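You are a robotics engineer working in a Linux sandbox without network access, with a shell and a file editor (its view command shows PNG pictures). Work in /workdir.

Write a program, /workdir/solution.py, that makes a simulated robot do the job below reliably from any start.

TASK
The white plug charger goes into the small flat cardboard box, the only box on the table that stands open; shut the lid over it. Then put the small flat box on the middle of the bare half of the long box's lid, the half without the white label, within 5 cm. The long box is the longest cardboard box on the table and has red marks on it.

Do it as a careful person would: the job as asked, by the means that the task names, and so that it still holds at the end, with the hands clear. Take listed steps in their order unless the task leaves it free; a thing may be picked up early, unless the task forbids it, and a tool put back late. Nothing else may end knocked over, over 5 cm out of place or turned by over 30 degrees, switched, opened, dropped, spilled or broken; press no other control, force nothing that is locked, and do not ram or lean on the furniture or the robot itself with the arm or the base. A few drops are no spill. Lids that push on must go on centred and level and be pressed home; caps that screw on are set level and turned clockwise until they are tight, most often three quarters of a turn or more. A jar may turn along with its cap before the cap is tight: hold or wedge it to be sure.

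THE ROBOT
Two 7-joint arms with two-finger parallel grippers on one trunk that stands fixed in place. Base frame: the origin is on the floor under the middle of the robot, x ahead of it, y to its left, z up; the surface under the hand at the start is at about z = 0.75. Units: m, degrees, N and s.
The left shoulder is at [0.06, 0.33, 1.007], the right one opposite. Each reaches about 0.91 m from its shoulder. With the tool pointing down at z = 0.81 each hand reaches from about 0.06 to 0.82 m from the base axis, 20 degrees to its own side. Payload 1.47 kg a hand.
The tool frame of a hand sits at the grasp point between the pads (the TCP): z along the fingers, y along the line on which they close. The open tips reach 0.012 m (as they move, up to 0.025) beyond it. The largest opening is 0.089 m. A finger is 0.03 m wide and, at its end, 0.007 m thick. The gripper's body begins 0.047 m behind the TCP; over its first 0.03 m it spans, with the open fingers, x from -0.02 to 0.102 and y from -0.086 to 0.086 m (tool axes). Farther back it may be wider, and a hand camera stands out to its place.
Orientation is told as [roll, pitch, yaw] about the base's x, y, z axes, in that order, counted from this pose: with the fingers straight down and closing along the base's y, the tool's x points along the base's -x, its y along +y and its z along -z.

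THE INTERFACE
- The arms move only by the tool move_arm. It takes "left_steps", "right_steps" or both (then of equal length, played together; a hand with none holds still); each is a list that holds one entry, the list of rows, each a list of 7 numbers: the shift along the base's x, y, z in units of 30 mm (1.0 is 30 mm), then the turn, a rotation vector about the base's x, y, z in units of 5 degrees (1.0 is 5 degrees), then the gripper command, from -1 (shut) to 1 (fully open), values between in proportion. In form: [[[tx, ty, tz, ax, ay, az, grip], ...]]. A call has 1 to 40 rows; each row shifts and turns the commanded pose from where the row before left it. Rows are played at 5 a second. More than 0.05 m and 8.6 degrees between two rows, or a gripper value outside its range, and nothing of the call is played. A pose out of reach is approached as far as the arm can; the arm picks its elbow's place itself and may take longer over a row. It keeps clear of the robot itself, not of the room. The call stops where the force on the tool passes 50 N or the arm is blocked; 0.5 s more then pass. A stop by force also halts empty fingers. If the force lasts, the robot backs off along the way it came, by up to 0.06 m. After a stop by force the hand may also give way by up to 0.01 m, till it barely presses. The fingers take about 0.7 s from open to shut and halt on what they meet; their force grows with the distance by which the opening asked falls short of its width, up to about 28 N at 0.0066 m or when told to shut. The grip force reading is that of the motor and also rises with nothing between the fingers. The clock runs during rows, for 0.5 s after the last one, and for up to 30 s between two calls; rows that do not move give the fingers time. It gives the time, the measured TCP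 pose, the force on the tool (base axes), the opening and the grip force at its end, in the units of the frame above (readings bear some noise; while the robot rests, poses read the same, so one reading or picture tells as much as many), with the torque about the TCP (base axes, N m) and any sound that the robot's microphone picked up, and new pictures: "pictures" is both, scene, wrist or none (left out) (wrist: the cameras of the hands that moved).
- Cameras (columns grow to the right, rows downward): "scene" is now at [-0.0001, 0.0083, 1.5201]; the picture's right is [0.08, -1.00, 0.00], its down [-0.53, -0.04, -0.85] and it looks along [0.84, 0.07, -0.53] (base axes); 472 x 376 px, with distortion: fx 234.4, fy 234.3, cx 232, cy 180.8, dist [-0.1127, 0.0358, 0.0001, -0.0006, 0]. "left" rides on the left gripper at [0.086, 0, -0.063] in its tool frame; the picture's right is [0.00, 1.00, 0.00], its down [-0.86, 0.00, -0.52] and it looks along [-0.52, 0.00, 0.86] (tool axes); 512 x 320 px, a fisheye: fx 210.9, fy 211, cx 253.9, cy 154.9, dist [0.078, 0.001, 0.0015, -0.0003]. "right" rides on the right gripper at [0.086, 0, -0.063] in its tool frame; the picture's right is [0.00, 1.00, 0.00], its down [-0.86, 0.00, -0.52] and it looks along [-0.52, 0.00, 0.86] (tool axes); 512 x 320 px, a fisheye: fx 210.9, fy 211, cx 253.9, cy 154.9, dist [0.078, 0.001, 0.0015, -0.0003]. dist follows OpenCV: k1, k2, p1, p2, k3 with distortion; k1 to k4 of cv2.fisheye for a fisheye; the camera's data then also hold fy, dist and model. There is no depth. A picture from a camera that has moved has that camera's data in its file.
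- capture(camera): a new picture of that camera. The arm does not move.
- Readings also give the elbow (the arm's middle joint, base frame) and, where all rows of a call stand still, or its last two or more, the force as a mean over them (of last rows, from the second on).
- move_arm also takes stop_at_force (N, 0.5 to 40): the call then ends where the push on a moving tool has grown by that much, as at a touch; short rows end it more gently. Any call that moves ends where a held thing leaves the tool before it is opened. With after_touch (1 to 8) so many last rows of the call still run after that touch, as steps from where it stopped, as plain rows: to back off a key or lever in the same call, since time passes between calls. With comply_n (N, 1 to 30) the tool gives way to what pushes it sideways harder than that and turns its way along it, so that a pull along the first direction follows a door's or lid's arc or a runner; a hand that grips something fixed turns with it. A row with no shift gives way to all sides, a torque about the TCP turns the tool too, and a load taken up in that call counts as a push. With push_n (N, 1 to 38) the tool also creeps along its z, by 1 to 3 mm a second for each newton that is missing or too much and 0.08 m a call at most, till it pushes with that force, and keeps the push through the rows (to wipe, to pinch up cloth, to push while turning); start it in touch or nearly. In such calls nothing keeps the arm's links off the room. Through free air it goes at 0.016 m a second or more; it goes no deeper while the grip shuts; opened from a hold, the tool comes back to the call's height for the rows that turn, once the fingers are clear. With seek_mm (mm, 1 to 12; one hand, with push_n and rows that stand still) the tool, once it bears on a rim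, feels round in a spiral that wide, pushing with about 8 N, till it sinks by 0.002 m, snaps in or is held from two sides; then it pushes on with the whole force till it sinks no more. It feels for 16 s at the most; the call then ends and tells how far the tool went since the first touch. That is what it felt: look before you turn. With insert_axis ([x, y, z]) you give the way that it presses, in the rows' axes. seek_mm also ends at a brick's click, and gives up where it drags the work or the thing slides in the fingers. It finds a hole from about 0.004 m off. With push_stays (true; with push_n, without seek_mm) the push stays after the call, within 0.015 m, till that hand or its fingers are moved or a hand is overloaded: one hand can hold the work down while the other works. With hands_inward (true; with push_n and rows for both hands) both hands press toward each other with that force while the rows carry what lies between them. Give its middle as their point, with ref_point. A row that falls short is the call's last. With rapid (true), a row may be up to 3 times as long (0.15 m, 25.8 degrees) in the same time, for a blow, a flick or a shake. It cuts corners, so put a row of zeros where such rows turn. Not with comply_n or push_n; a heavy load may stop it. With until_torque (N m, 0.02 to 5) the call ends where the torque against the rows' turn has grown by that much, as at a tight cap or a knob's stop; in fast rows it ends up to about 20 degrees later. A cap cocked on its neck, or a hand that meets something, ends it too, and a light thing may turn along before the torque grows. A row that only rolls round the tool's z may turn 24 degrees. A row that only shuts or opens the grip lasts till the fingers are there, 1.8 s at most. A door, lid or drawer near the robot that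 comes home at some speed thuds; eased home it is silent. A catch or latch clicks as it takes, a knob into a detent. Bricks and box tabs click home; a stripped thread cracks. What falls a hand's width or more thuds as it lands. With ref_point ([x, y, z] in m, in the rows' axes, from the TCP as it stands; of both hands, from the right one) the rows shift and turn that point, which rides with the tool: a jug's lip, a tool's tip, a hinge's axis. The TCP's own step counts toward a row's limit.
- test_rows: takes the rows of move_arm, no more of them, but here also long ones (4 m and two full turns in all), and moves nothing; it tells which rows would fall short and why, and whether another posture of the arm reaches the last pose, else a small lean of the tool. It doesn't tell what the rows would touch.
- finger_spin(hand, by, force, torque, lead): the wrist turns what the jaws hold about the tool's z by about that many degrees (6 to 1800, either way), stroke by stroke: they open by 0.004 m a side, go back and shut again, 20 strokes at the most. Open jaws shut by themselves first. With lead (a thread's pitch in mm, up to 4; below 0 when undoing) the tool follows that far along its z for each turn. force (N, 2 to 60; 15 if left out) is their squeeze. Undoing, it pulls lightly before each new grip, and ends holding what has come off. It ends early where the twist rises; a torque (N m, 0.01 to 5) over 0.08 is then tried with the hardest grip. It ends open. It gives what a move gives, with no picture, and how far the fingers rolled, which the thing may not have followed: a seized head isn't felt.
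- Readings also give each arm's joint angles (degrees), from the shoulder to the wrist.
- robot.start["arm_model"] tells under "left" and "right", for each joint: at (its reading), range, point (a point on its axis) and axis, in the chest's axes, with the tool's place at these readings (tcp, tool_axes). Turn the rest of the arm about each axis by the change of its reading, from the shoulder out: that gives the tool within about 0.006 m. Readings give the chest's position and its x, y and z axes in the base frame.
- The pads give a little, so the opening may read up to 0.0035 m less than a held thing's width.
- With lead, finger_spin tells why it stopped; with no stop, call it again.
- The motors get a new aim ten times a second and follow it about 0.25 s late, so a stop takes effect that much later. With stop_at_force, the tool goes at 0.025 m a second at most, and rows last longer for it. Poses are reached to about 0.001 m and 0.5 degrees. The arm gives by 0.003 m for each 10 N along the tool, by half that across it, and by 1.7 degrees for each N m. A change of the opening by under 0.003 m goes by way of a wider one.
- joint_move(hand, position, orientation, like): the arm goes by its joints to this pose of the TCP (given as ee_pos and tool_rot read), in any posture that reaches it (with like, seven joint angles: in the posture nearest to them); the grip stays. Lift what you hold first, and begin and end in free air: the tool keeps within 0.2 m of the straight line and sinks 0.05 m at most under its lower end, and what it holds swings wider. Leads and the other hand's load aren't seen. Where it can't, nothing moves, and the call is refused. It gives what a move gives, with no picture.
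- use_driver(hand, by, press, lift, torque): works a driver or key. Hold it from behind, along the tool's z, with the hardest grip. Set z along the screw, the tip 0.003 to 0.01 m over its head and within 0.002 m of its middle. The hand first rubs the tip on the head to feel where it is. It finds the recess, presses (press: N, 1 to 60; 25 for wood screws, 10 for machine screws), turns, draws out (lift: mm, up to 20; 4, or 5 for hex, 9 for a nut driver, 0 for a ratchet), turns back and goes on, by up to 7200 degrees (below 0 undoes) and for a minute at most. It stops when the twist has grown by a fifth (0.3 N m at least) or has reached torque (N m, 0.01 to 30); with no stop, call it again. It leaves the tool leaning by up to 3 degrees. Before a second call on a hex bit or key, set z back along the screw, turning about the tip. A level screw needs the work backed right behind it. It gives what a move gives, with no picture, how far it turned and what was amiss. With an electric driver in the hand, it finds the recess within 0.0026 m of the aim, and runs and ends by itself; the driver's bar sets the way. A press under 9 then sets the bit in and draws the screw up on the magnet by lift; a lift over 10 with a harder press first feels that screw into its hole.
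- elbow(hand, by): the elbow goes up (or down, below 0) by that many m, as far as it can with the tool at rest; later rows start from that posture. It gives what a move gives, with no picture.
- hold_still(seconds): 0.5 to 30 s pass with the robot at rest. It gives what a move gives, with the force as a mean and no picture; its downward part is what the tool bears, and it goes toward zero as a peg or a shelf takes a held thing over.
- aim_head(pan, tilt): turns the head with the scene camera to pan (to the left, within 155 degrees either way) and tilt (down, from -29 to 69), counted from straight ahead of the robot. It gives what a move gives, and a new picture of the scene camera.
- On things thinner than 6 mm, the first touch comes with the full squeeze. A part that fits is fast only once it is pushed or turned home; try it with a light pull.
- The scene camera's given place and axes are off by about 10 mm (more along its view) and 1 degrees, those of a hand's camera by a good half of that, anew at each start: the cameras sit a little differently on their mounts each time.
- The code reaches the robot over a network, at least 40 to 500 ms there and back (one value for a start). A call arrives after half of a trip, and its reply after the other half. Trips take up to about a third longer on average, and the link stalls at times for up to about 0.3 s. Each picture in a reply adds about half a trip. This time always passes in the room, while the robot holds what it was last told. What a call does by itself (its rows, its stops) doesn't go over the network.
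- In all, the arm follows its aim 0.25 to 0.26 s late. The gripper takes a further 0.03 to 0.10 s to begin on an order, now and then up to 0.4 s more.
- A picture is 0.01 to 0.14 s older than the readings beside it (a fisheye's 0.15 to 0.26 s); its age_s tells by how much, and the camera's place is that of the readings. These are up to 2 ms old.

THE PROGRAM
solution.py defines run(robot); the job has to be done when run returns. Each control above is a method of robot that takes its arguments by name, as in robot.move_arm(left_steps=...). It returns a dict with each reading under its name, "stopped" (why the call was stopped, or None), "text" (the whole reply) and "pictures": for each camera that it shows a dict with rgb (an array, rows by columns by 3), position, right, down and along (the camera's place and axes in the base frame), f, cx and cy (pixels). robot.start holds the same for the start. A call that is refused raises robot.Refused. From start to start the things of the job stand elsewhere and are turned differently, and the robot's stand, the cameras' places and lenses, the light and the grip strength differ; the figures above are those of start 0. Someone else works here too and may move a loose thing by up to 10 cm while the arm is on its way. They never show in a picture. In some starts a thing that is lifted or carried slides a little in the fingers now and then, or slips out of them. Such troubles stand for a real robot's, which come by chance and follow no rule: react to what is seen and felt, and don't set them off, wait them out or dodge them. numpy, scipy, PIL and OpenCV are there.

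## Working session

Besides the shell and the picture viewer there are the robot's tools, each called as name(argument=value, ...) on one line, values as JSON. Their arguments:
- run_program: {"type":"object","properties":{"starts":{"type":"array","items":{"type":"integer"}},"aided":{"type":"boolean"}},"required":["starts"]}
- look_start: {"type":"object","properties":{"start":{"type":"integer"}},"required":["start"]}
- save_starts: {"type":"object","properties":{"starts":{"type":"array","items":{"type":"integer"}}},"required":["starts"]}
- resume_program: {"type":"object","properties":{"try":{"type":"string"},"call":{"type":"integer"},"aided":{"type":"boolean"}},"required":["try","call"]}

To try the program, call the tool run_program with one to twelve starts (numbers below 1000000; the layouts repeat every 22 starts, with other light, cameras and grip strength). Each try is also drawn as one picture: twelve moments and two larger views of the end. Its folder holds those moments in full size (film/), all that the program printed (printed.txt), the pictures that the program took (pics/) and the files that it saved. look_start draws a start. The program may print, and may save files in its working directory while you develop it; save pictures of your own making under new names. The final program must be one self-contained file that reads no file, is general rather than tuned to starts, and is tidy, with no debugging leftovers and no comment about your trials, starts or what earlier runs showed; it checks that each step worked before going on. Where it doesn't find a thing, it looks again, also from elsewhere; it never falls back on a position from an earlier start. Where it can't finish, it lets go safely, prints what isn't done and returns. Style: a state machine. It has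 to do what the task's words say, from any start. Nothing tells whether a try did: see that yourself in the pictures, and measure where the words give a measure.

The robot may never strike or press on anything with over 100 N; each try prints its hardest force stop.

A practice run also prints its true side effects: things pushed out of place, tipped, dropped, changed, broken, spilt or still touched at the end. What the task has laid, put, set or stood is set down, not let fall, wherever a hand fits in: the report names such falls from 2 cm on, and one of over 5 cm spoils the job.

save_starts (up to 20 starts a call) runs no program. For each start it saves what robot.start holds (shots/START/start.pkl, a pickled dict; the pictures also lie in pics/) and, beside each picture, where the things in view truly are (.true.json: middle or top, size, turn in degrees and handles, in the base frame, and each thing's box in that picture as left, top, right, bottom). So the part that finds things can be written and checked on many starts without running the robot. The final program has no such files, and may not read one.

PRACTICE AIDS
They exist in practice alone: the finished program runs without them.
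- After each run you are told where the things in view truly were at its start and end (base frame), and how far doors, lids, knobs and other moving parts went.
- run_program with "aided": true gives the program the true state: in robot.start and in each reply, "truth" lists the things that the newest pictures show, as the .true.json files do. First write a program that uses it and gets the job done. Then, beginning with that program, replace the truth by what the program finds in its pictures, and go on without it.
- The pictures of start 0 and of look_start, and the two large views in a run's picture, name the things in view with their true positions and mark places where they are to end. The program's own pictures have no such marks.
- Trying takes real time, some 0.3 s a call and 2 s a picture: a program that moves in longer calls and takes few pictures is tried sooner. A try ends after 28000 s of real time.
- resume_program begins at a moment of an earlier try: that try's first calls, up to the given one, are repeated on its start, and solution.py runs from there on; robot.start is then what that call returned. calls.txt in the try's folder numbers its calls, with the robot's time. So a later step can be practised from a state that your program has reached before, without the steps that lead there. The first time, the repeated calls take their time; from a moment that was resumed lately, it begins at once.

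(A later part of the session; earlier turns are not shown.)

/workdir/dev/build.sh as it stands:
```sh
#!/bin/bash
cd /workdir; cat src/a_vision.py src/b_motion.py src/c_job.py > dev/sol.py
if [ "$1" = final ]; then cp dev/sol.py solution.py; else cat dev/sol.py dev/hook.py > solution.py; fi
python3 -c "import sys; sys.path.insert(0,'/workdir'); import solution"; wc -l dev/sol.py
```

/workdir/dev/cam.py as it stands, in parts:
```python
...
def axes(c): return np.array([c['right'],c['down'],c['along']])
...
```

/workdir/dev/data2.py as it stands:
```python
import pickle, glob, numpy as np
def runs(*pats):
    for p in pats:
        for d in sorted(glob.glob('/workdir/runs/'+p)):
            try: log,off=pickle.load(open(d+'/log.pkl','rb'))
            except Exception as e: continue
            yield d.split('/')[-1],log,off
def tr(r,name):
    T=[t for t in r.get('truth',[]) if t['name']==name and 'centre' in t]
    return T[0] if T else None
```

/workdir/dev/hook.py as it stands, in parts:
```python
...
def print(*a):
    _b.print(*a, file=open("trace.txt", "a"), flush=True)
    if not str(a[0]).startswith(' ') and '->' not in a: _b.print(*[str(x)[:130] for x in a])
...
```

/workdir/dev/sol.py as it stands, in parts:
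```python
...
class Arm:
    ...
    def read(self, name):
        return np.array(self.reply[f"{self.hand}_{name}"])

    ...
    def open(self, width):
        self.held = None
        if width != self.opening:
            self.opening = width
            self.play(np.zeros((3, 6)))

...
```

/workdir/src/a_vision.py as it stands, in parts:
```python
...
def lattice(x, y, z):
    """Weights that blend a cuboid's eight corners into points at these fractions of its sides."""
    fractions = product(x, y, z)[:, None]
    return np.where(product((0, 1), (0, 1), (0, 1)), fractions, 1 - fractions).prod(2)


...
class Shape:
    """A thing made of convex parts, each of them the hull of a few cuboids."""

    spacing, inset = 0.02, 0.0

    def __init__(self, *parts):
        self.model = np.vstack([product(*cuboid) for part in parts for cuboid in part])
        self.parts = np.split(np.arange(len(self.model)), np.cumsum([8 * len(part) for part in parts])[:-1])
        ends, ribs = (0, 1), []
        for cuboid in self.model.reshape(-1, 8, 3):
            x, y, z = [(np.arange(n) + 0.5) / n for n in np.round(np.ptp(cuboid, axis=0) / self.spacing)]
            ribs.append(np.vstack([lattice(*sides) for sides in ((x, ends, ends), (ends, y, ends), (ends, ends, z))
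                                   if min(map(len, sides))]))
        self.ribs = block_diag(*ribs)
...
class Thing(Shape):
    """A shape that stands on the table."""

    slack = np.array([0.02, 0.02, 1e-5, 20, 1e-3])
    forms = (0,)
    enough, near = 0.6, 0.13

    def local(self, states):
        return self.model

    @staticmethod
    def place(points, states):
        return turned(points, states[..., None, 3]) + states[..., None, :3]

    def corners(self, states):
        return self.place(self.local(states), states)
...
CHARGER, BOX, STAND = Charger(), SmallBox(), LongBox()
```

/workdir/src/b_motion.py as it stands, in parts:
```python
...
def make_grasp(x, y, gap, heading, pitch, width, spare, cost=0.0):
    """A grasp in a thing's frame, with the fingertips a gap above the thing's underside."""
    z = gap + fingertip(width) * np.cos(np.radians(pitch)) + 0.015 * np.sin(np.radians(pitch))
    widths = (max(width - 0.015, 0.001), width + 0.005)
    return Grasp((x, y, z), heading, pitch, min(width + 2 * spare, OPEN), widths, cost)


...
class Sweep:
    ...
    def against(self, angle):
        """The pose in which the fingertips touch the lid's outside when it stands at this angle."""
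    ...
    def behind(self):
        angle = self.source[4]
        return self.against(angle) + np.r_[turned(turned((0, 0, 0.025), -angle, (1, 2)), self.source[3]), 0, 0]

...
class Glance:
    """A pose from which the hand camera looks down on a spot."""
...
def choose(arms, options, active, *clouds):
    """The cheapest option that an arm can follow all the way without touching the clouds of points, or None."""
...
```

```bash
cd /workdir; cat src/b_motion.py
```

```text
# ---------------------------------------------------------------- arms

OPEN = 0.089
CRUISE = 0.96
DOWN = np.diag([1.0, -1.0, -1.0])
UPRIGHT = np.diag([-1.0, 1.0, -1.0])
REST = {"left": np.array([0.38, 0.27, 1.12, -15, 10]), "right": np.array([0.38, -0.42, 1.12, 0, 10])}
SHELF = 0.40


class Setback(Exception):
    """A step did not go as planned."""


def attitude(poses):
    angles = (poses[..., 3:5] * (1, -1)).reshape(-1, 2)
    return (Rotation.from_euler("ZY", angles, degrees=True).as_matrix() @ DOWN).reshape(poses.shape[:-1] + (3, 3))


def shifted(pose, back=0.0, up=0.0, height=None):
    """The pose drawn back against its heading and raised, or brought to a height."""
    pose = pose + np.r_[turned((-back, 0, up), pose[3]), 0, 0]
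    if height is not None:
        pose[2] = height
    return pose


def way_out(pose):
    """Poses that leave a thing along the fingers and then rise clear of everything."""
    clear = shifted(pose, back=0.06 * np.tan(np.radians(pose[4])), up=0.06)
    return [clear, shifted(clear, height=max(CRUISE, pose[2] + 0.14))]


def fingertip(width):
    """How far the fingers reach beyond the TCP at this opening."""
    return np.interp(width, (0, 0.036, 0.06, OPEN), (0.025, 0.024, 0.021, 0.012))


def gripper(width):
    """The gripper with its camera as cuboids in the tool frame."""
    tip, half = fingertip(width), width / 2
    knuckle = np.interp(width, (0, 0.036, OPEN), (0.047, 0.062, 0.082))
    fingers = [((-0.015, 0.015), sorted((side * half, side * (half + thick))), (-0.05, end))
               for side in (-1, 1) for thick, end in ((0.009, tip), (0.028, tip - 0.036))]
    return np.array(fingers + [((-0.02, 0.02), (-knuckle, knuckle), (-0.085, tip - 0.055)),
                               ((-0.024, 0.024), (-0.048, 0.048), (-0.08, -0.047)),
                               ((-0.045, 0.09), (-0.05, 0.05), (-0.25, -0.078)),
                               ((-0.053, -0.03), (-0.016, 0.016), (-0.11, -0.074)),
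                               ((0.07, 0.104), (-0.022, 0.022), (-0.095, -0.056))])


class Chain:
    """An arm's kinematics, for many postures at once; joint angles are in radians."""

    def __init__(self, start, hand):
        model = start["arm_model"][hand]
        chest, axes = np.array(start["chest position"]), np.array(start["chest axes"])
        self.zero = np.radians(model["at"])
        self.low, self.high = np.radians(model["range"]).T
        self.points = np.array(model["point"]) @ axes + chest
        self.axes = np.array(model["axis"]) @ axes
        self.axes /= np.linalg.norm(self.axes, axis=1, keepdims=True)
        self.tcp = np.array(model["tcp"]) @ axes + chest
        self.tool = (np.array(model["tool_axes"]) @ axes).T

    def forward(self, joints):
        turn, shift = np.tile(np.eye(3), (len(joints), 1, 1)), np.zeros((len(joints), 3))
        points, axes = [], []
        for point, axis, angle in zip(self.points, self.axes, (joints - self.zero).T):
            points.append(turn @ point + shift)
            axes.append(turn @ axis)
            turn = turn @ Rotation.from_rotvec(angle[:, None] * axis).as_matrix()
            shift = points[-1] - turn @ point
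        return turn @ self.tcp + shift, turn @ self.tool, np.stack(points, 1), np.stack(axes, 1)

    @staticmethod
    def elbow_room(points, axes):
        """How far the elbow's housing keeps from the shelf on the robot's left."""
        return np.interp(points[:, 3, 0], (0.2, 0.3), (SHELF, SHELF + 0.04)) - points[:, 3, 1] - 0.075 * np.abs(axes[:, 3, 1])

    def stopovers(self, here, there):
        """A posture to pass on the way between two others, if going straight would swing wide or low."""
        changes = np.radians(product((0,), (0, 15, -15, 30, -30), (0,), (0, -20), (0,), (0,), (0,)))
        middles, blend = (here + there) / 2 + changes, np.linspace(0, 1, 10)[:, None, None]
        joints = np.concatenate([here + blend * (middles - here), middles + blend * (there - middles)])
        position, _, points, axes = self.forward(joints.reshape(-1, 7))
        start, end = position[0], position[-1]
        excess = np.c_[-0.02 - self.elbow_room(points, axes), np.maximum(points[:, 5, 1], position[:, 1]) - SHELF,
                       min(start[2], end[2]) - 0.03 - position[:, 2]].clip(0).reshape(len(joints), -1, 3)
        risk = (excess - np.maximum(excess[0], excess[-1])).clip(0).max(0).sum(1) + 0.01 * np.abs(changes).sum(1)
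        straight = position[::len(middles)]
        swing = np.linalg.norm(straight[:, None] - np.linspace(start, end, 20), axis=-1).min(1).max()
        return [middles[risk.argmin()]] if risk[0] > 0 or swing > 0.15 else []

    def solve(self, joints, poses, steps):
        """Follow the poses with the least joint motion, as the robot does; return the joints and their strain."""
        wanted = attitude(poses)
        for step in range(steps + 1):
            position, rotation, points, axes = self.forward(joints)
            twist = Rotation.from_matrix(wanted @ rotation.transpose(0, 2, 1)).as_rotvec()
            error = np.hstack([poses[:, :3] - position, 0.25 * twist])
            if step < steps:
                jacobian = np.concatenate([np.cross(axes, position[:, None] - points), 0.25 * axes], 2)
                normal = jacobian.transpose(0, 2, 1) @ jacobian + 1e-4 * np.eye(6)
                move = (jacobian @ np.linalg.solve(normal, error[..., None]))[..., 0]
                joints = joints + move / np.maximum(1, np.abs(move).max(1, keepdims=True) / 0.4)
        spare = np.degrees(np.minimum(joints - self.low, self.high - joints))
        bend = np.degrees(joints[:, 3])
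        margins = np.c_[(spare - 8) / 20, (bend - 35) / 25, (160 - bend) / 20, self.elbow_room(points, axes) / 0.03,
                        (points[:, 3, 2] - 1.0) / 0.15]
        strain = (np.maximum(1 - margins, 0) ** 2).sum(1) + joints[:, [2, 4]] ** 2 @ (0.6, 0.2)
        return joints, np.where((margins > 0).all(1) & (np.linalg.norm(error, axis=1) < 0.002), strain, np.inf)

    def rate(self, routes):
        """For routes of equally many poses: the least strain of each, and the posture to begin it in."""
        firsts, which = np.unique(routes[:, 0], axis=0, return_inverse=True)
        swing = np.array([-50, -25, 0, 25, 50])
        offset = firsts[:, :2] - self.points[0, :2]
        bearing = np.degrees(np.arctan2(offset[:, 1:], offset[:, :1]))
        side, roll = self.axes[0, 2], 0.8 * wrap(bearing - firsts[:, 3:4])
        seeds = np.stack(np.broadcast_arrays(side * (bearing - swing), 25, side * swing, 100, 0, 60, roll), -1)
        starts, strain = self.solve(np.radians(seeds).reshape(-1, 7), np.repeat(firsts, len(swing), 0), 25)
        starts, strain = starts.reshape(len(firsts), -1, 7)[which], strain.reshape(len(firsts), -1)[which]
        joints = starts.copy()
        for here, there in zip(routes.transpose(1, 0, 2), routes.transpose(1, 0, 2)[1:]):
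            for poses in np.linspace(here, there, 1 + pieces(here, there, 0.06, 15))[1:]:
                route, seed = np.nonzero(np.isfinite(strain))
                if len(route):
                    joints[route, seed], more = self.solve(joints[route, seed], poses[route], 3)
                    strain[route, seed] = np.maximum(strain[route, seed], more)
        return strain.min(1), starts[np.arange(len(routes)), strain.argmin(1)]


def pieces(here, there, shift, turn):
    """Into how many steps of at most this shift and turn the way between poses falls."""
    change = there - here
    steps = np.maximum(np.linalg.norm(change[..., :3], axis=-1) / shift, np.linalg.norm(change[..., 3:], axis=-1) / turn)
    return max(1, int(np.ceil(steps.max())))


class Arm:
    """One arm with its gripper and camera; every move checks that it arrived."""

    def __init__(self, robot, hand):
        self.robot, self.hand = robot, hand
        self.chain = Chain(robot.start, hand)
        self.reply = robot.start
        self.heading = 0.0
        self.opening = OPEN
        self.held = None
        self.camera_offset, self.camera_trust = np.zeros(3), 0.0

    def read(self, name):
        return np.array(self.reply[f"{self.hand}_{name}"])

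    def rotation(self):
        return Rotation.from_euler("xyz", self.read("tool_rot"), degrees=True).as_matrix() @ UPRIGHT

    def pose(self):
        heading, tilt, _ = Rotation.from_matrix(self.rotation() @ DOWN).as_euler("ZYX", degrees=True)
        return np.r_[self.read("ee_pos"), self.heading + wrap(heading - self.heading), -tilt]

    def call(self, control, **arguments):
        try:
            self.reply = getattr(self.robot, control)(**arguments)
        except self.robot.Refused as refusal:
            raise Setback(f"the {self.hand} arm refused to move: {refusal}") from None
        if self.held and (not self.spans(self.held) or "left the tool" in (self.reply["stopped"] or "")):
            self.held = None
            raise Setback(f"what the {self.hand} hand held has slipped out")

    def spans(self, widths):
        return widths[0] <= self.read("grip_width") <= widths[1]

    def play(self, rows, **options):
        grip = 2 * self.opening / OPEN - 1
        self.call("move_arm", **{f"{self.hand}_steps": [[[*map(float, row), grip] for row in rows]]}, **options)

    def glide(self, pose, pace, **options):
        """Go straight toward a pose, starting and ending gently; return whether nothing stopped the move."""
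        here = self.pose()
        count = pieces(here, pose, pace, 4.5) + 1
        poses = here + (pose - here) * (0.5 - 0.5 * np.cos(np.linspace(0, np.pi, count + 1)))[:, None]
        turns = attitude(poses)
        turns[0] = self.rotation()
        twists = Rotation.from_matrix(turns[1:] @ turns[:-1].transpose(0, 2, 1)).as_rotvec(degrees=True)
        rows = np.vstack([np.c_[np.diff(poses[:, :3], axis=0) / 0.03, twists / 5], np.zeros(6)])
        for first in range(0, len(rows), 40):
            self.heading = poses[min(first + 20, count), 3]
            self.play(rows[first:first + 40], **options)
            if self.reply["stopped"]:
                return False
        return True

    def unhindered(self):
        if self.reply["stopped"]:
            raise Setback(f"the {self.hand} arm was stopped: {self.reply['stopped']}")

    def move(self, pose, pace=0.025, **options):
        self.glide(pose, pace, **options)
        self.unhindered()
        if pieces(self.pose(), pose, 0.008, 4) > 1:
            raise Setback(f"the {self.hand} arm fell short of its aim")

    def touch(self, pose, force):
        """Come down on the pose, slowly at the end; return how far over it something was felt, or None."""
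        if self.glide(shifted(pose, up=0.008), 0.005, stop_at_force=force):
            if self.glide(shifted(pose, up=-0.012), 0.001, stop_at_force=force):
                return None
        return self.pose()[2] - pose[2]

    def travel(self, pose, joints):
        """Go through free air to a pose, in the posture nearest to these joint angles."""
        for posture in self.chain.stopovers(np.radians(self.read("joint angles")), joints):
            position, rotation = self.chain.forward(posture[None])[:2]
            self.swing(position[0], rotation[0], posture)
        self.swing(pose[:3], attitude(pose), joints)
        self.heading = pose[3]

    def swing(self, position, rotation, joints):
        angles = Rotation.from_matrix(rotation @ UPRIGHT).as_euler("xyz", degrees=True)
        self.call("joint_move", hand=self.hand, position=position.tolist(), orientation=angles.tolist(),
                  like=np.degrees(joints).tolist())
        self.unhindered()

    def rest(self):
        pose = REST[self.hand]
        if np.linalg.norm(self.pose()[:3] - pose[:3]) > 0.02:
            if self.read("elbow")[1] > SHELF:
                self.call("elbow", hand=self.hand, by=0.15)
            self.travel(pose, self.chain.rate(pose[None, None])[1][0])

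    def open(self, width):
        self.held = None
        if width != self.opening:
            self.opening = width
            self.play(np.zeros((3, 6)))

    def grasp(self, widths):
        self.open(0.0)
        if not self.spans(widths):
            raise Setback(f"the {self.hand} hand shut to {self.read('grip_width'):.3f} m and holds the thing badly")
        self.held = widths

    def look(self):
        """Take a picture at rest. Open fingers in it tell how the camera sits on its mount."""
        self.play(np.zeros((2, 6)), pictures="wrist")
        picture = self.reply["pictures"][self.hand]
        if self.opening == OPEN and self.camera_trust < 0.65:
            view = View(picture)
            fingers = Fingers(self.read("ee_pos"), self.rotation(), self.read("grip_width"))
            across = np.arange(-0.015, 0.016, 0.003)
            shifts = product(across, across, np.arange(-0.03, 0.031, 0.005)) @ view.axes
            shift, share = fingers.fit(view, fingers.search(view, shifts, np.full(3, 0.002), 0.003)[0])
            if share > max(self.camera_trust, 0.3):
                self.camera_offset, self.camera_trust = -view.axes @ shift, share
        return View(picture, self.camera_offset)


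# ---------------------------------------------------------------- routes

Grasp = namedtuple("Grasp", "offset heading pitch opening widths cost tilt", defaults=(0,))
Plan = namedtuple("Plan", "arm joints option")


def make_grasp(x, y, gap, heading, pitch, width, spare, cost=0.0):
    """A grasp in a thing's frame, with the fingertips a gap above the thing's underside."""
    z = gap + fingertip(width) * np.cos(np.radians(pitch)) + 0.015 * np.sin(np.radians(pitch))
    widths = (max(width - 0.015, 0.001), width + 0.005)
    return Grasp((x, y, z), heading, pitch, min(width + 2 * spare, OPEN), widths, cost)


def charger_grasps():
    """Across the charger's body, leaning so far that the camera clears the box's raised lid."""
    return [make_grasp(x, 0, 0.004, heading, pitch, 0.037, spare, abs(pitch - 36) / 20 + heading / 400 - 30 * spare)
            for x, heading in ((-0.012, 0), (-0.008, 180)) for pitch in (35, 40, 45) for spare in (0.01, 0.005)]


def rough_charger_grasps(state):
    """Any grasp that will do to bring the charger nearer."""
    grasps = []
    for heading in range(0, 360, 15):
        along, across, _ = turned(CHARGER.local(state), -heading).T
        x, y = turned((along[:8].mean() - 0.005, (across.max() + across.min()) / 2), heading)
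        skew = abs((heading + 45) % 90 - 45)
        for pitch in (10, 30, 45):
            grasp = make_grasp(x, y, 0.004, heading, pitch, np.ptp(across), 0.007, skew / 15 + 20 * np.ptp(across) + pitch / 60)
            grasps.append(grasp._replace(widths=(0.018, grasp.widths[1])))
    return grasps


def turning_grasps(state):
    """Grasps of a standing charger that tilt it on the way, so far that it settles flat."""
    left, right = CHARGER.bounds(state)[:, 0]
    return [make_grasp((left + right) / 2, 0, 0.004, heading, pitch, right - left, 0.008)._replace(tilt=tilt)
            for heading in (90, 270) for pitch, tilt in ((55, -60), (0, 60))]


def open_box_grasps():
    """A pinch of the front wall."""
    return [make_grasp(0, -0.039, 0.009, heading, pitch, 0.004, 0.01, pitch / 100)
            for heading in (0, 180) for pitch in (10, 25, 40)]


def lid_grasps():
    """A pinch of the raised lid's side edge, just over the hinge; the card is too thin to show in the opening."""
    return [make_grasp(x, 0.041, 0.038, heading, 42, 0.002, 0.026, 1.0)._replace(widths=(-0.002, 0.006))
            for x, heading in ((-0.061, 0), (0.061, 180))]


def shut_box_grasps():
    """Across the box's short side."""
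    return [make_grasp(0, 0, 0.005, heading, pitch, 0.082, 0.01, abs(pitch - 38) / 40)
            for heading in (0, 180) for pitch in (15, 30, 38, 45)]


class Carry:
    """A way to pick a thing up and set it down elsewhere, coming at its new place level from a lead before it."""

    def __init__(self, thing, source, target, grasp, lift, bow, lead, rise):
        self.thing, self.source, self.target, self.grasp = thing, source, target, grasp
        self.lift, self.bow, self.lead, self.rise = lift, bow, lead, rise
        self.opening = grasp.opening
        self.extent = (abs(target[3] - source[3]) + abs(grasp.tilt)) / 120 + 3 * np.linalg.norm(target[:2] - source[:2])
        self.cost = grasp.cost + 50 * lift + 4 * abs(bow) + self.extent

    def hand_at(self, state):
        position = turned(self.grasp.offset, state[3]) + state[:3]
        return np.r_[position, state[3] + self.grasp.heading, self.grasp.pitch]

    def approach(self):
        take = self.hand_at(self.source)
        return [shifted(take, back=0.07, height=max(CRUISE, take[2] + 0.14)), shifted(take, back=0.04, up=0.08),
                shifted(take, up=0.045)]

    def taking(self):
        take = self.hand_at(self.source)
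        return [shifted(take, up=0.045), take]

    def carrying(self):
        take, put = self.taking()[-1], self.putting()[-1]
        first, last = shifted(take, up=self.lift), shifted(put, back=self.lead, height=take[2] + self.lift)
        way = last[:2] - first[:2]
        aside = turned(way, 90) * self.bow / max(np.linalg.norm(way), 0.01)
        return [first, (first + last) / 2 + np.r_[aside, 0, 0, 0], last, shifted(last, height=put[2] + self.rise)]

    def putting(self):
        put = self.hand_at(self.target) + (0, 0, 0, 0, self.grasp.tilt)
        return [shifted(put, up=self.rise), put]

    def poses(self):
        return self.approach() + self.taking() + self.carrying() + self.putting() + way_out(self.putting()[-1])

    def clearance(self, obstacles):
        """The room left round the hand and its load, even if the load sags in the fingers while it is carried."""
        load = (self.thing.bounds(self.source) - self.grasp.offset).T[None]
        sagging, landing = load - ((0, 0), (0, 0), (self.thing.sag, 0)), load + ((0, 0), (0, 0), (0.015, 0))
        return min(clearance(self.poses(), gripper(self.opening), attitude, obstacles),
                   clearance(self.carrying() + self.putting()[:1], sagging, self.load_axes, obstacles),
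                   clearance(self.putting(), landing, self.load_axes, obstacles))

    def load_axes(self, pose):
        return turned(np.eye(3), pose[3] - self.grasp.heading).T


class Sweep:
    """A way to swing the lid shut with the closed fingertips, from behind it."""

    opening = 0.0

    def __init__(self, box, heading, pitch):
        self.thing, self.source, self.heading, self.pitch = BOX, box, heading, pitch
        self.cost = pitch / 30 + abs(np.cos(np.radians(heading))) / 2

    def against(self, angle):
        """The pose in which the fingertips touch the lid's outside when it stands at this angle."""
        pose = np.array([0, 0, 0, self.source[3] + self.heading, self.pitch], float)
        radius = np.interp(angle, (50, 90), (0.064, 0.073))
        spot = BOX.place(turned([(0, -radius, 0.0035)], -angle, (1, 2)) + BOX.hinge, self.source)[0]
        normal = turned(turned((0, 0, 1), -angle, (1, 2)), self.source[3])
        tips = product((-0.015, 0.015), (-0.008, 0.008), (fingertip(0),)) @ attitude(pose).T
        middle = tips.mean(0)
        pose[:3] = spot - middle + normal * ((middle - tips) @ normal).max()
        return pose

    def behind(self):
        angle = self.source[4]
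        return self.against(angle) + np.r_[turned(turned((0, 0, 0.025), -angle, (1, 2)), self.source[3]), 0, 0]

    def approach(self):
        return [shifted(self.behind(), height=CRUISE + 0.02)]

    def swinging(self):
        return [self.behind()] + [self.against(angle) for angle in np.linspace(self.source[4], min(20, self.source[4]), 6)]

    def poses(self):
        return self.approach() + self.swinging() + [self.against(0)] + way_out(self.against(0))

    def clearance(self, obstacles):
        return clearance(self.poses(), gripper(self.opening), attitude, obstacles)


class Glance:
    """A pose from which the hand camera looks down on a spot."""

    def __init__(self, spot, heading, pitch, back, cost):
        self.pose = shifted(np.r_[spot[:2], max(CRUISE, spot[2] + 0.17), heading, pitch], back=back)
        self.cost = cost

    def poses(self):
        return [self.pose]

    def clearance(self, obstacles):
        return 1.0


def clearance(poses, cuboids, axes, obstacles):
    """The least distance between a tree of points and cuboids that ride along the poses."""
    least = 1.0
    for here, there in zip(poses, poses[1:]):
        for pose in np.linspace(here, there, 1 + pieces(here, there, 0.012, 6))[1:]:
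            near = obstacles.data[obstacles.query_ball_point(pose[:3], 0.14)]
            local = ((near - pose[:3]) @ axes(pose))[:, None]
            outside = np.maximum(np.maximum(cuboids[..., 0] - local, local - cuboids[..., 1]), 0)
            least = np.sqrt((outside ** 2).sum(-1).min(initial=least ** 2))
            if least == 0:
                return least
    return least


def choose(arms, options, active, *clouds):
    """The cheapest option that an arm can follow all the way without touching the clouds of points, or None."""
    obstacles = cKDTree(np.vstack([np.empty((0, 3)), *clouds]))
    options = sorted(options, key=lambda option: option.cost)
    best, least = None, np.inf
    for first in range(0, len(options), 150):
        batch = options[first:first + 150]
        if batch[0].cost + 1 >= least:
            break
        routes, ranked = np.array([option.poses() for option in batch]), []
        for arm in arms:
            ranked += [(strain + option.cost + (arm is not active) / 2, Plan(arm, joints, option))
                       for option, strain, joints in zip(batch, *arm.chain.rate(routes))]
        for cost, plan in sorted(ranked, key=lambda item: item[0]):
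            if cost >= least:
                break
            room = plan.option.clearance(obstacles)
            cost += 80 * max(0, 0.015 - room)
            if room > 0.003 and cost < least:
                best, least = plan, cost
    return best
```

```bash
cd /workdir; cat src/c_job.py; cat dev/hook.py; python3 dev/carries.py '027*' 2>&1 | tail -30
```

```text
# ---------------------------------------------------------------- the job

LOW = 0.008
LIFTS_AND_BOWS = [*itertools.product((LOW, 0.07, 0.1), (0, -0.09, 0.09, -0.18, 0.18)), (0.155, 0)]
BOX_SPOTS = ((0.56, 0.0), (0.5, -0.08), (0.48, 0.06), (0.62, 0.06))
CHARGER_SPOTS = ((0.55, -0.3), (0.48, -0.4), (0.45, -0.25), (0.62, -0.2))
LOOKOUTS = product((0.5, 0.78), (0.15, -0.15, -0.45))
ATTEMPTS = 16


class State(Enum):
    SURVEY = auto()
    FIND_BOX = auto()
    FIND_CHARGER = auto()
    TURN_CHARGER = auto()
    PACK = auto()
    FETCH_CHARGER = auto()
    MOVE_BOX = auto()
    SHUT = auto()
    FIND_STAND = auto()
    STACK = auto()
    CHECK = auto()
    DONE = auto()
    GIVE_UP = auto()


class Job:
    """The state machine: each state is the method of its name, and returns the next state."""

    def __init__(self, robot):
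        self.robot = robot
        self.arms = [Arm(robot, hand) for hand in REST]
        self.active = None
        self.overview = self.clutter = None
        self.known = {}
        self.trail = []
        self.packed = self.closed = self.stacked = False
        self.visits, self.misses = Counter(), Counter()

    def run(self):
        state = State.SURVEY
        while state not in (State.DONE, State.GIVE_UP):
            state = self.step(state)
        self.report()

    def step(self, state):
        self.visits[state] += 1
        if self.visits[state] > ATTEMPTS * (3 if state is State.FIND_BOX else 1):
            return State.GIVE_UP
        try:
            return getattr(self, state.name.lower())()
        except Setback as setback:
            print(f"{state.name}: {setback}")
            self.let_go()
            return State.SURVEY

    def report(self):
        steps = (("the charger is not in the small box", self.packed), ("the lid is not shut", self.closed),
                 ("the small box is not on the long box", self.stacked))
        undone = [words for words, done in steps if not done]
        print("Not done: " + "; ".join(undone) + "." if undone else "The job is done.")

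    # states

    def survey(self):
        """Take both arms out of the way and look over the table with the head camera."""
        for arm in self.arms:
            arm.rest()
        self.active = None
        pan = -5 + 4 * ((self.visits[State.SURVEY] % 3) - 1)
        self.overview = View(self.robot.aim_head(pan=pan, tilt=48)["pictures"]["scene"])
        self.clutter = Clutter()
        self.clutter.carve(self.overview, doubt=6)
        self.known = {}
        return State.FIND_BOX

    def find_box(self):
        view = self.find(BOX, form=0 if self.closed else 95)
        lid = self.known[BOX][4]
        if lid > 80:
            self.packed, self.closed = BOX.filled(view, self.known[BOX]), False
        elif not self.packed:
            raise Setback("the lid hangs too low to put the charger in")
        if not self.packed:
            return State.FIND_CHARGER
        self.closed = self.closed and lid < 15
        return State.FIND_STAND if self.closed else State.SHUT

    def find_charger(self):
        self.find(CHARGER)
        return State.PACK if round(self.known[CHARGER][4]) == CHARGER.FLAT else State.TURN_CHARGER

    def turn_charger(self):
        """Lay a charger flat that stands too tall for the box."""
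        source = self.known[CHARGER]
        targets = [np.r_[source[:4], CHARGER.FLAT]] + places(CHARGER_SPOTS, range(0, 360, 45), CHARGER.FLAT)
        laid_flat = self.relocate(CHARGER, carries(CHARGER, source, targets, turning_grasps(source), most_turn=100))
        return State.FIND_CHARGER if laid_flat else State.FETCH_CHARGER

    def pack(self):
        """Lay the charger crosswise into the box, coming in low and then over the front wall."""
        box, charger = self.known[BOX], self.known[CHARGER]
        options = []
        for grasp in charger_grasps():
            target = np.r_[box[:2], box[2] + BOX.floor, box[3] + 90 - grasp.heading, 0]
            options += carries(CHARGER, charger, [target], [grasp], lead=0.09, rise=0.048)
        plan = self.plan(CHARGER, options)
        rearrangements = self.visits[State.MOVE_BOX] + self.visits[State.FETCH_CHARGER]
        if plan is None or (plan.option.lift > LOW and rearrangements < 2):
            pick_ups = carries(CHARGER, charger, [charger], charger_grasps())
            awkward_box = not self.box_is_handy() and self.plan(CHARGER, pick_ups)
            return State.MOVE_BOX if awkward_box else State.FETCH_CHARGER
        self.pick_up(plan)
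        for _ in range(2):
            plan.option.target += self.confirm(plan.arm, BOX) * (1, 1, 0, 1, 0)
            self.haul(plan.arm, plan.option.putting()[0])
        self.set_down(plan)
        del self.known[CHARGER]
        return State.FIND_BOX

    def fetch_charger(self):
        """Bring the charger to where it can be grasped for packing."""
        source = self.known[CHARGER]
        targets = places(CHARGER_SPOTS, (20, 60, 200, 240), source[4])
        if self.relocate(CHARGER, carries(CHARGER, source, targets, rough_charger_grasps(source), most_turn=100)):
            return State.FIND_CHARGER
        if np.linalg.norm(source[:2] - self.known[BOX][:2]) < 0.16:
            return State.MOVE_BOX
        raise Setback("no hand can reach the charger")

    def move_box(self):
        """Bring the box to where both hands can work on it, or at least draw it nearer."""
        yaws, grasps = ((0, 180), shut_box_grasps()) if self.closed else ((0, -30), open_box_grasps())
        source = self.known[BOX]
        targets, unturned = places(BOX_SPOTS, yaws, source[4]), places(BOX_SPOTS, [source[3]], source[4])
        pulls = carries(BOX, source, unturned, grasps + ([] if self.closed else lid_grasps()))
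        for options in (carries(BOX, source, targets, grasps), [way for way in pulls if way.lift == LOW]):
            if self.relocate(BOX, options):
                return State.FIND_BOX
        raise Setback("no hand can reach the small box")

    def shut(self):
        """Swing the lid down and press it home."""
        options = [Sweep(self.known[BOX], heading, pitch) for heading in range(0, 360, 30) for pitch in (0, 15, 30)]
        plan = self.plan(BOX, options)
        if plan is None:
            return State.MOVE_BOX
        arm, sweep = plan.arm, plan.option
        self.approach(plan)
        for pose in sweep.swinging():
            arm.move(pose, 0.004, stop_at_force=8)
        home = sweep.against(0)
        height = arm.touch(home, 7)
        self.leave(arm)
        self.closed = height is not None and height < 0.003
        self.known[BOX][4] = 0
        return State.FIND_BOX

    def find_stand(self):
        self.find(STAND)
        return State.STACK

    def stack(self):
        """Set the shut box on the bare half of the long box's lid."""
        stand = self.known[STAND]
        targets = [np.r_[STAND.bare_middle(stand), stand[3] + yaw, 0] for yaw in range(0, 360, 90)]
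        plan = self.plan(BOX, carries(BOX, self.known[BOX], targets, shut_box_grasps(), lead=0.16, rise=0.042))
        if plan is None:
            return State.MOVE_BOX
        self.pick_up(plan)
        self.haul(plan.arm, plan.option.putting()[0])
        if not STAND.in_place(self.look(plan.arm), stand):
            raise Setback("the long box has moved")
        self.set_down(plan)
        return State.CHECK

    def check(self):
        """See that the box lies where it was set down, and take the hand away."""
        if BOX.stray(self.look(self.active), self.known[BOX]) > 0.035:
            raise Setback("the small box does not lie where it was set down")
        self.active.rest()
        self.stacked = True
        return State.DONE

    # looking

    def find(self, thing, form=0):
        """Find a thing's exact state with a hand camera, and return the picture that shows it."""
        last = self.known.pop(thing, None)
        guesses = thing.guesses(self.overview, form) if last is None else [last]
        if self.misses[thing] > 1:
            guesses += places(LOOKOUTS, [0], form)
        for guess in guesses:
            headings = []
            hovering = self.active and np.linalg.norm(self.active.pose()[:2] - guess[:2]) < 0.1
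            while hovering or len(headings) < 2 and self.hover(guess, headings):
                view = self.look(self.active)
                state = thing.locate(view, guess, leniency=0.04 * min(self.misses[thing], 4))
                if state is not None and thing.well_seen(view, state):
                    self.known[thing], self.misses[thing] = state, 0
                    return view
                guess, hovering = guess if state is None else state, False
        self.misses[thing] += 1
        raise Setback(f"the {thing.name} was not found")

    def hover(self, spot, headings):
        """Bring a hand camera over a spot from another side than these, and note it; return whether there is one."""
        fresh = [heading for heading in range(-120, 121, 20) if all(abs(heading - used) > 50 for used in headings)]
        stances = ((31, 0.06, 0), (42, 0.08, 1), (48, 0.14, 3))
        plan = choose(self.arms, [Glance(spot, heading, *stance) for heading in fresh for stance in stances], self.active)
        if plan:
            headings.append(plan.option.pose[3])
            self.engage(plan)
        return plan is not None

    def look_round(self, state):
        """Look into the corners that a thing hides."""
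        for spot in Thing.place(product((-0.08, 0.08), (-0.08, 0.08), (0,)), state):
            if self.hover(spot, []):
                self.look(self.active)

    def look(self, arm):
        view = arm.look()
        self.clutter.carve(view, doubt=2)
        return view

    def confirm(self, arm, thing):
        """Look at a known thing again, and return the small correction to its state."""
        before = self.known[thing]
        state = thing.locate(self.look(arm), before, leniency=0.25)
        if state is None:
            raise Setback(f"the {thing.name} is no longer in sight")
        change = state - before
        change[3] = wrap(change[3])
        if np.linalg.norm(change[:2]) > 0.015 or abs(change[3]) > 8 or abs(change[4]) > 15:
            raise Setback(f"the {thing.name} has moved")
        self.known[thing] = before + change
        return change

    def box_is_handy(self):
        box = self.known[BOX]
        return np.linalg.norm(BOX_SPOTS - box[:2], axis=1).min() < 0.02 and abs(wrap(box[3] + 15)) < 25

    # handling

    def plan(self, thing, options):
        """The best way to handle a thing, or None; where only clutter is in the way, look round the thing first."""
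        others = [other.place(other.cloud(state), state) for other, state in self.known.items() if other is not thing]
        plan = choose(self.arms, options, self.active, *others, self.clutter.cloud(self.known))
        if plan is None and choose(self.arms, options, self.active, *others):
            self.look_round(self.known[thing])
            plan = choose(self.arms, options, self.active, *others, self.clutter.cloud(self.known))
        return plan

    def engage(self, plan):
        """Rest the other arm and bring this one to the plan's first pose."""
        if self.active not in (None, plan.arm):
            self.active.rest()
        self.active = plan.arm
        plan.arm.travel(plan.option.poses()[0], plan.joints)
        plan.arm.open(OPEN)

    def approach(self, plan):
        """Near the plan's thing, looking at it afresh from each pose on the way."""
        arm, way = plan.arm, plan.option
        self.engage(plan)
        for index in range(len(way.approach())):
            if index:
                arm.move(way.approach()[index])
            way.source = way.source + self.confirm(arm, way.thing)
            arm.open(way.opening)

    def pick_up(self, plan):
        """Grasp the plan's thing and carry it up to its new place."""
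        arm, way = plan.arm, plan.option
        self.approach(plan)
        above, take = way.taking()
        arm.move(above)
        arm.move(take, 0.005, stop_at_force=5)
        arm.grasp(way.grasp.widths)
        self.trail = [take]
        for pose in way.carrying():
            self.haul(arm, pose)

    def haul(self, arm, pose):
        """Move with a load, and note the way back."""
        arm.move(pose, 0.018)
        self.trail.append(pose)

    def set_down(self, plan):
        """Lower the load until it is felt to rest, and let go of it."""
        arm, way = plan.arm, plan.option
        height = arm.touch(way.putting()[-1], 5)
        if height is None or height > 0.027:
            raise Setback(f"the {way.thing.name} did not come to rest at the height expected")
        arm.open(way.opening)
        self.known[way.thing] = way.target
        self.leave(arm)

    def relocate(self, thing, options):
        """Move a thing in one of these ways, if any of them is feasible and makes a difference."""
        plan = self.plan(thing, [way for way in options if way.extent > 0.12])
        if plan:
            self.pick_up(plan)
            self.set_down(plan)
        return plan is not None

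    @staticmethod
    def leave(arm):
        for pose in way_out(arm.pose()):
            arm.move(pose)

    def let_go(self):
        """After a setback: put back what is still held, free the fingers and rise clear of the table."""
        arm = self.active
        if arm is None:
            return
        with suppress(Setback):
            if arm.held:
                for pose in self.trail[:0:-1]:
                    arm.move(pose, 0.018)
                arm.touch(self.trail[0], 5)
        with suppress(Setback):
            arm.open(max(arm.opening, min(OPEN, arm.read("grip_width") + 0.012)))
            if arm.pose()[2] < CRUISE - 0.01:
                self.leave(arm)


def places(spots, yaws, form):
    """States on the table."""
    return [np.array([*spot, TABLE, yaw, form]) for spot in spots for yaw in yaws]


def carries(thing, source, targets, grasps, lead=0.0, rise=None, most_turn=270):
    """All ways to bring a thing to one of the targets, turning it either way round."""
    options = []
    for target, grasp, (lift, bow), round_trip in itertools.product(targets, grasps, LIFTS_AND_BOWS, (-360, 0, 360)):
        turn = wrap(target[3] - source[3]) + round_trip
        if abs(turn) <= most_turn:
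            goal = np.r_[target[:3], source[3] + turn, target[4]]
            options.append(Carry(thing, source, goal, grasp, lift, bow, lead, rise or lift))
    return options


def run(robot):
    Job(robot).run()


# ---- dev hook
import pickle as _pk, time as _tm
class _Proxy:
    def __init__(s, robot): s.r = robot; s.start = robot.start; s.Refused = robot.Refused; s.n = 0; s.log = []; s.last = robot.start
    def __getattr__(s, name):
        def f(**kw):
            out = getattr(s.r, name)(**kw); s.n += 1; s.last = out; s.log.append((s.n, name, kw, out))
            extra = [l for l in out['text'].split('\n') if 'heard' in l or 'lean' in l]
            if out['stopped'] or extra: print('   call', s.n, name, (out['stopped'] or '').replace('the force on the tool changed by as much as was asked','FORCE').replace("; the commanded pose now lies on the row's line, as far along as the tool got",''), extra or '')
            return out
        return f
import builtins as _b

def print(*a):
    _b.print(*a, file=open("trace.txt", "a"), flush=True)
    if not str(a[0]).startswith(' ') and '->' not in a: _b.print(*[str(x)[:130] for x in a])
def run(robot):
    p = _Proxy(robot); job = Job(p); np.set_printoptions(precision=4, suppress=True, linewidth=200)
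    def wrapm(obj, name, show):
        g = getattr(obj, name)
        def f(*a, **k):
            t = _tm.process_time(); o = g(*a, **k); show(a, o, _tm.process_time() - t); return o
        setattr(obj, name, f)
    for st in State:
        if hasattr(job, st.name.lower()):
            wrapm(job, st.name.lower(), lambda a, o, t, st=st: print(st.name, '->', o.name, 'call', p.n, 't %.0f' % p.last['time'], 'cpu %.1f' % t))
    names = {CHARGER: 'plug charger', BOX: 'small flat box', STAND: 'long box'}
    for th in names:
        def show(a, o, t, th=th):
            T = [x for x in p.last.get('truth', []) if x['name'] == names[th] and 'centre' in x]
            e = '' if not T or o is None else 'err %.1f %.1f %.1f' % (*(1000 * (o[:2] - T[0]['centre'][:2])), wrap(o[3] - T[0]['yaw'] - 90 * (th is STAND)))
            print('   see', p.n, th.name, o if o is None else o[[0,1,3,4]].round(3), e, 'sh %.2f' % th.fit(a[0], a[1] if o is None else o)[1])
        wrapm(th, 'locate', show)
    wrapm(BOX, 'stray', lambda a, o, t: print('   stray', o))
    def showplan(a, o, t):
        a = a[1:]
        w = o and o.option
        print('   plan', len(a[0]), '%.1fs' % t, o and (o.arm.hand, (w.grasp[1:4], w.lift, w.target.round(2).tolist()) if isinstance(w, Carry) else (w.heading, w.pitch), np.degrees(o.joints).round().tolist()))
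    wrapm(job, 'plan', showplan)
    for arm in job.arms:
        wrapm(arm, 'touch', lambda a, o, t, arm=arm: print('   touch', p.n, o, arm.read('ft_force')))
        wrapm(arm, 'grasp', lambda a, o, t, arm=arm: print('   grasp', p.n, arm.read('grip_width'), arm.read('finger_force')))
    try: job.run()
    finally: _pk.dump((p.log, {a.hand: a.camera_offset for a in job.arms}), open('log.pkl', 'wb'))
_run = run
def run(robot):
    if 'arm_model' not in robot.start:
        robot.start['arm_model'] = _pk.load(open('/workdir/shots/0/start.pkl', 'rb'))['arm_model']
    _run(robot)
027_start10 B13s/22cm C27s/61cm[8 @1-5s 1-22cm] B21s/66cm
027_start24 C29s/38cm[9 @0-1s 0-1cm] B19s/52cm
027_start29 B14s/23cm C26s/54cm B18s/57cm
027_start44 B16s/41cm C32s/57cm B19s/66cm
027_start47 B14s/35cm C31s/36cm B20s/57cm
027_start67 C26s/40cm B17s/52cm[7 @1-4s 1-11cm]
```

```bash
cd /workdir; awk 'length>120 {print FILENAME":"FNR": "length": "$0}' src/*.py; python3 -m pyflakes dev/sol.py 2>&1 | head; python3 - <<'E'
import ast,re,collections
src=open('/workdir/dev/sol.py').read()
t=ast.parse(src)
names=set()
for n in ast.walk(t):
    if isinstance(n,(ast.FunctionDef,ast.ClassDef)): names.add(n.name)
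    if isinstance(n,ast.Name) and isinstance(n.ctx,ast.Store): names.add(n.id)
    if isinstance(n,ast.Attribute) and isinstance(n.ctx,ast.Store): names.add(n.attr)
    if isinstance(n,ast.alias): names.add((n.asname or n.name))
    if isinstance(n,ast.arg): names.add(n.arg)
for k in sorted(names):
    c=len(re.findall(r'\b'+k+r'\b',src))
    if c<2: print(k,c)
E
```

```text
src/a_vision.py:228: 122:             clouds.append(lattice(*(np.linspace(0, 1, 2 + int(side / 0.008)) for side in np.ptp(plain, axis=0))) @ cuboid)
src/b_motion.py:81: 126:         return np.interp(points[:, 3, 0], (0.2, 0.3), (SHELF, SHELF + 0.04)) - points[:, 3, 1] - 0.075 * np.abs(axes[:, 3, 1])
src/b_motion.py:139: 121:     steps = np.maximum(np.linalg.norm(change[..., :3], axis=-1) / shift, np.linalg.norm(change[..., 3:], axis=-1) / turn)
src/b_motion.py:289: 128:             grasp = make_grasp(x, y, 0.004, heading, pitch, np.ptp(across), 0.007, skew / 15 + 20 * np.ptp(across) + pitch / 60)
src/b_motion.py:396: 123:         return [self.behind()] + [self.against(angle) for angle in np.linspace(self.source[4], min(20, self.source[4]), 6)]
src/c_job.py:212: 122:         plan = choose(self.arms, [Glance(spot, heading, *stance) for heading in fresh for stance in stances], self.active)
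python3.13: No module named pyflakes
ON_BACK 1
ON_SIDE 1
check 1
fetch_charger 1
find_box 1
find_charger 1
find_stand 1
move_box 1
pack 1
survey 1
turn_charger 1
```

```bash
cd /workdir; python3 - <<'E'
def rep(f, a, b):
    s=open(f).read(); assert s.count(a)==1,(f,a,s.count(a)); open(f,'w').write(s.replace(a,b))
A,B,C='src/a_vision.py','src/b_motion.py','src/c_job.py'
rep(A,"""            clouds.append(lattice(*(np.linspace(0, 1, 2 + int(side / 0.008)) for side in np.ptp(plain, axis=0))) @ cuboid)
""","""            fractions = [np.linspace(0, 1, 2 + int(side / 0.008)) for side in np.ptp(plain, axis=0)]
            clouds.append(lattice(*fractions) @ cuboid)
""")
rep(A,'''    """A shape that stands on the table."""

    slack = np.array([0.02, 0.02, 1e-5, 20, 1e-3])
    forms = (0,)
    enough, near = 0.6, 0.13
''','''    """A shape that stands on the table."""

    forms = (0,)
    enough = 0.6  # the share of its outline that a picture must confirm
    near = 0.13  # how far to its side the camera may be
    sag = 0.0  # how far it may slide down in the fingers while they keep hold of it
''')
rep(A,'''    spacing, inset = 0.02, 0.0

    def __init__(self, *parts):''','''    spacing = 0.02  # between the points on its edges that a match tests
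    inset = 0.0  # how far these points lie within the silhouette
    slack = None  # how far a fit may lightly change each number of a state

    def __init__(self, *parts):''')
rep(B,"""        return np.interp(points[:, 3, 0], (0.2, 0.3), (SHELF, SHELF + 0.04)) - points[:, 3, 1] - 0.075 * np.abs(axes[:, 3, 1])
""","""        x, y, _ = points[:, 3].T
        return np.interp(x, (0.2, 0.3), (SHELF, SHELF + 0.04)) - y - 0.075 * np.abs(axes[:, 3, 1])
""")
rep(B,"""    change = there - here
    steps = np.maximum(np.linalg.norm(change[..., :3], axis=-1) / shift, np.linalg.norm(change[..., 3:], axis=-1) / turn)
    return max(1, int(np.ceil(steps.max())))
""","""    distance, angle = (np.linalg.norm(part, axis=-1).max() for part in np.split(there - here, [3], axis=-1))
    return int(np.ceil(max(1, distance / shift, angle / turn)))
""")
rep(B,"""            grasp = make_grasp(x, y, 0.004, heading, pitch, np.ptp(across), 0.007, skew / 15 + 20 * np.ptp(across) + pitch / 60)
""","""            cost = skew / 15 + 20 * np.ptp(across) + pitch / 60
            grasp = make_grasp(x, y, 0.004, heading, pitch, np.ptp(across), 0.007, cost)
""")
rep(B,"""        return [self.behind()] + [self.against(angle) for angle in np.linspace(self.source[4], min(20, self.source[4]), 6)]
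""","""        angles = np.linspace(self.source[4], min(20, self.source[4]), 6)
        return [self.behind()] + [self.against(angle) for angle in angles]
""")
rep(B,"""OPEN = 0.089
CRUISE = 0.96
""","""OPEN = 0.089  # the jaws' widest opening
CRUISE = 0.96  # the height at which a hand clears everything on the table
SHELF = 0.40  # how far to the left the room is free
""")
rep(B,"""0, 10])}
SHELF = 0.40
""","""0, 10])}
""")
rep(C,"""        plan = choose(self.arms, [Glance(spot, heading, *stance) for heading in fresh for stance in stances], self.active)
""","""        glances = [Glance(spot, heading, *stance) for heading in fresh for stance in stances]
        plan = choose(self.arms, glances, self.active)
""")
rep(C,"height > 0.027:","height > MOST_SAG:")
rep(C,"""LOW = 0.008
""","""LOW = 0.008  # loads are carried just off the table wherever the way is free
""")
rep(C,"""ATTEMPTS = 16
""","""MOST_SAG = max(CHARGER.sag, BOX.sag)
ATTEMPTS = 16
""")
E
awk 'length>120 {print FILENAME":"FNR": "length": "$0}' src/*.py; dev/build.sh final; grep -n "print" solution.py; cd dev; OMP_NUM_THREADS=1 timeout 500 python3 tcover.py 0 4
```

```text
1243 dev/sol.py
949:            print(f"{state.name}: {setback}")
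957:        print("Not done: " + "; ".join(undone) + "." if undone else "The job is done.")
0 |pack |move_ r h0 p25 l8 b0 |pack r h180 p35 l8 b0 |l270/0 |stack l h0 p38 l8 b0 4s
1 |pack l h180 p35 l8 b0 |l270/0 |stack l h0 p38 l8 b0 2s
2 |pack r h0 p35 l8 b0 |r90/15 |stack l h0 p38 l8 b0 3s
3 |pack ROUND |fetch r h270 p10 l8 b0 |pack |move_ r h0 p10 l8 b0 |pack r h0 p35 l8 b0 |l270/0 |stack l h0 p30 l8 b0 10s
```

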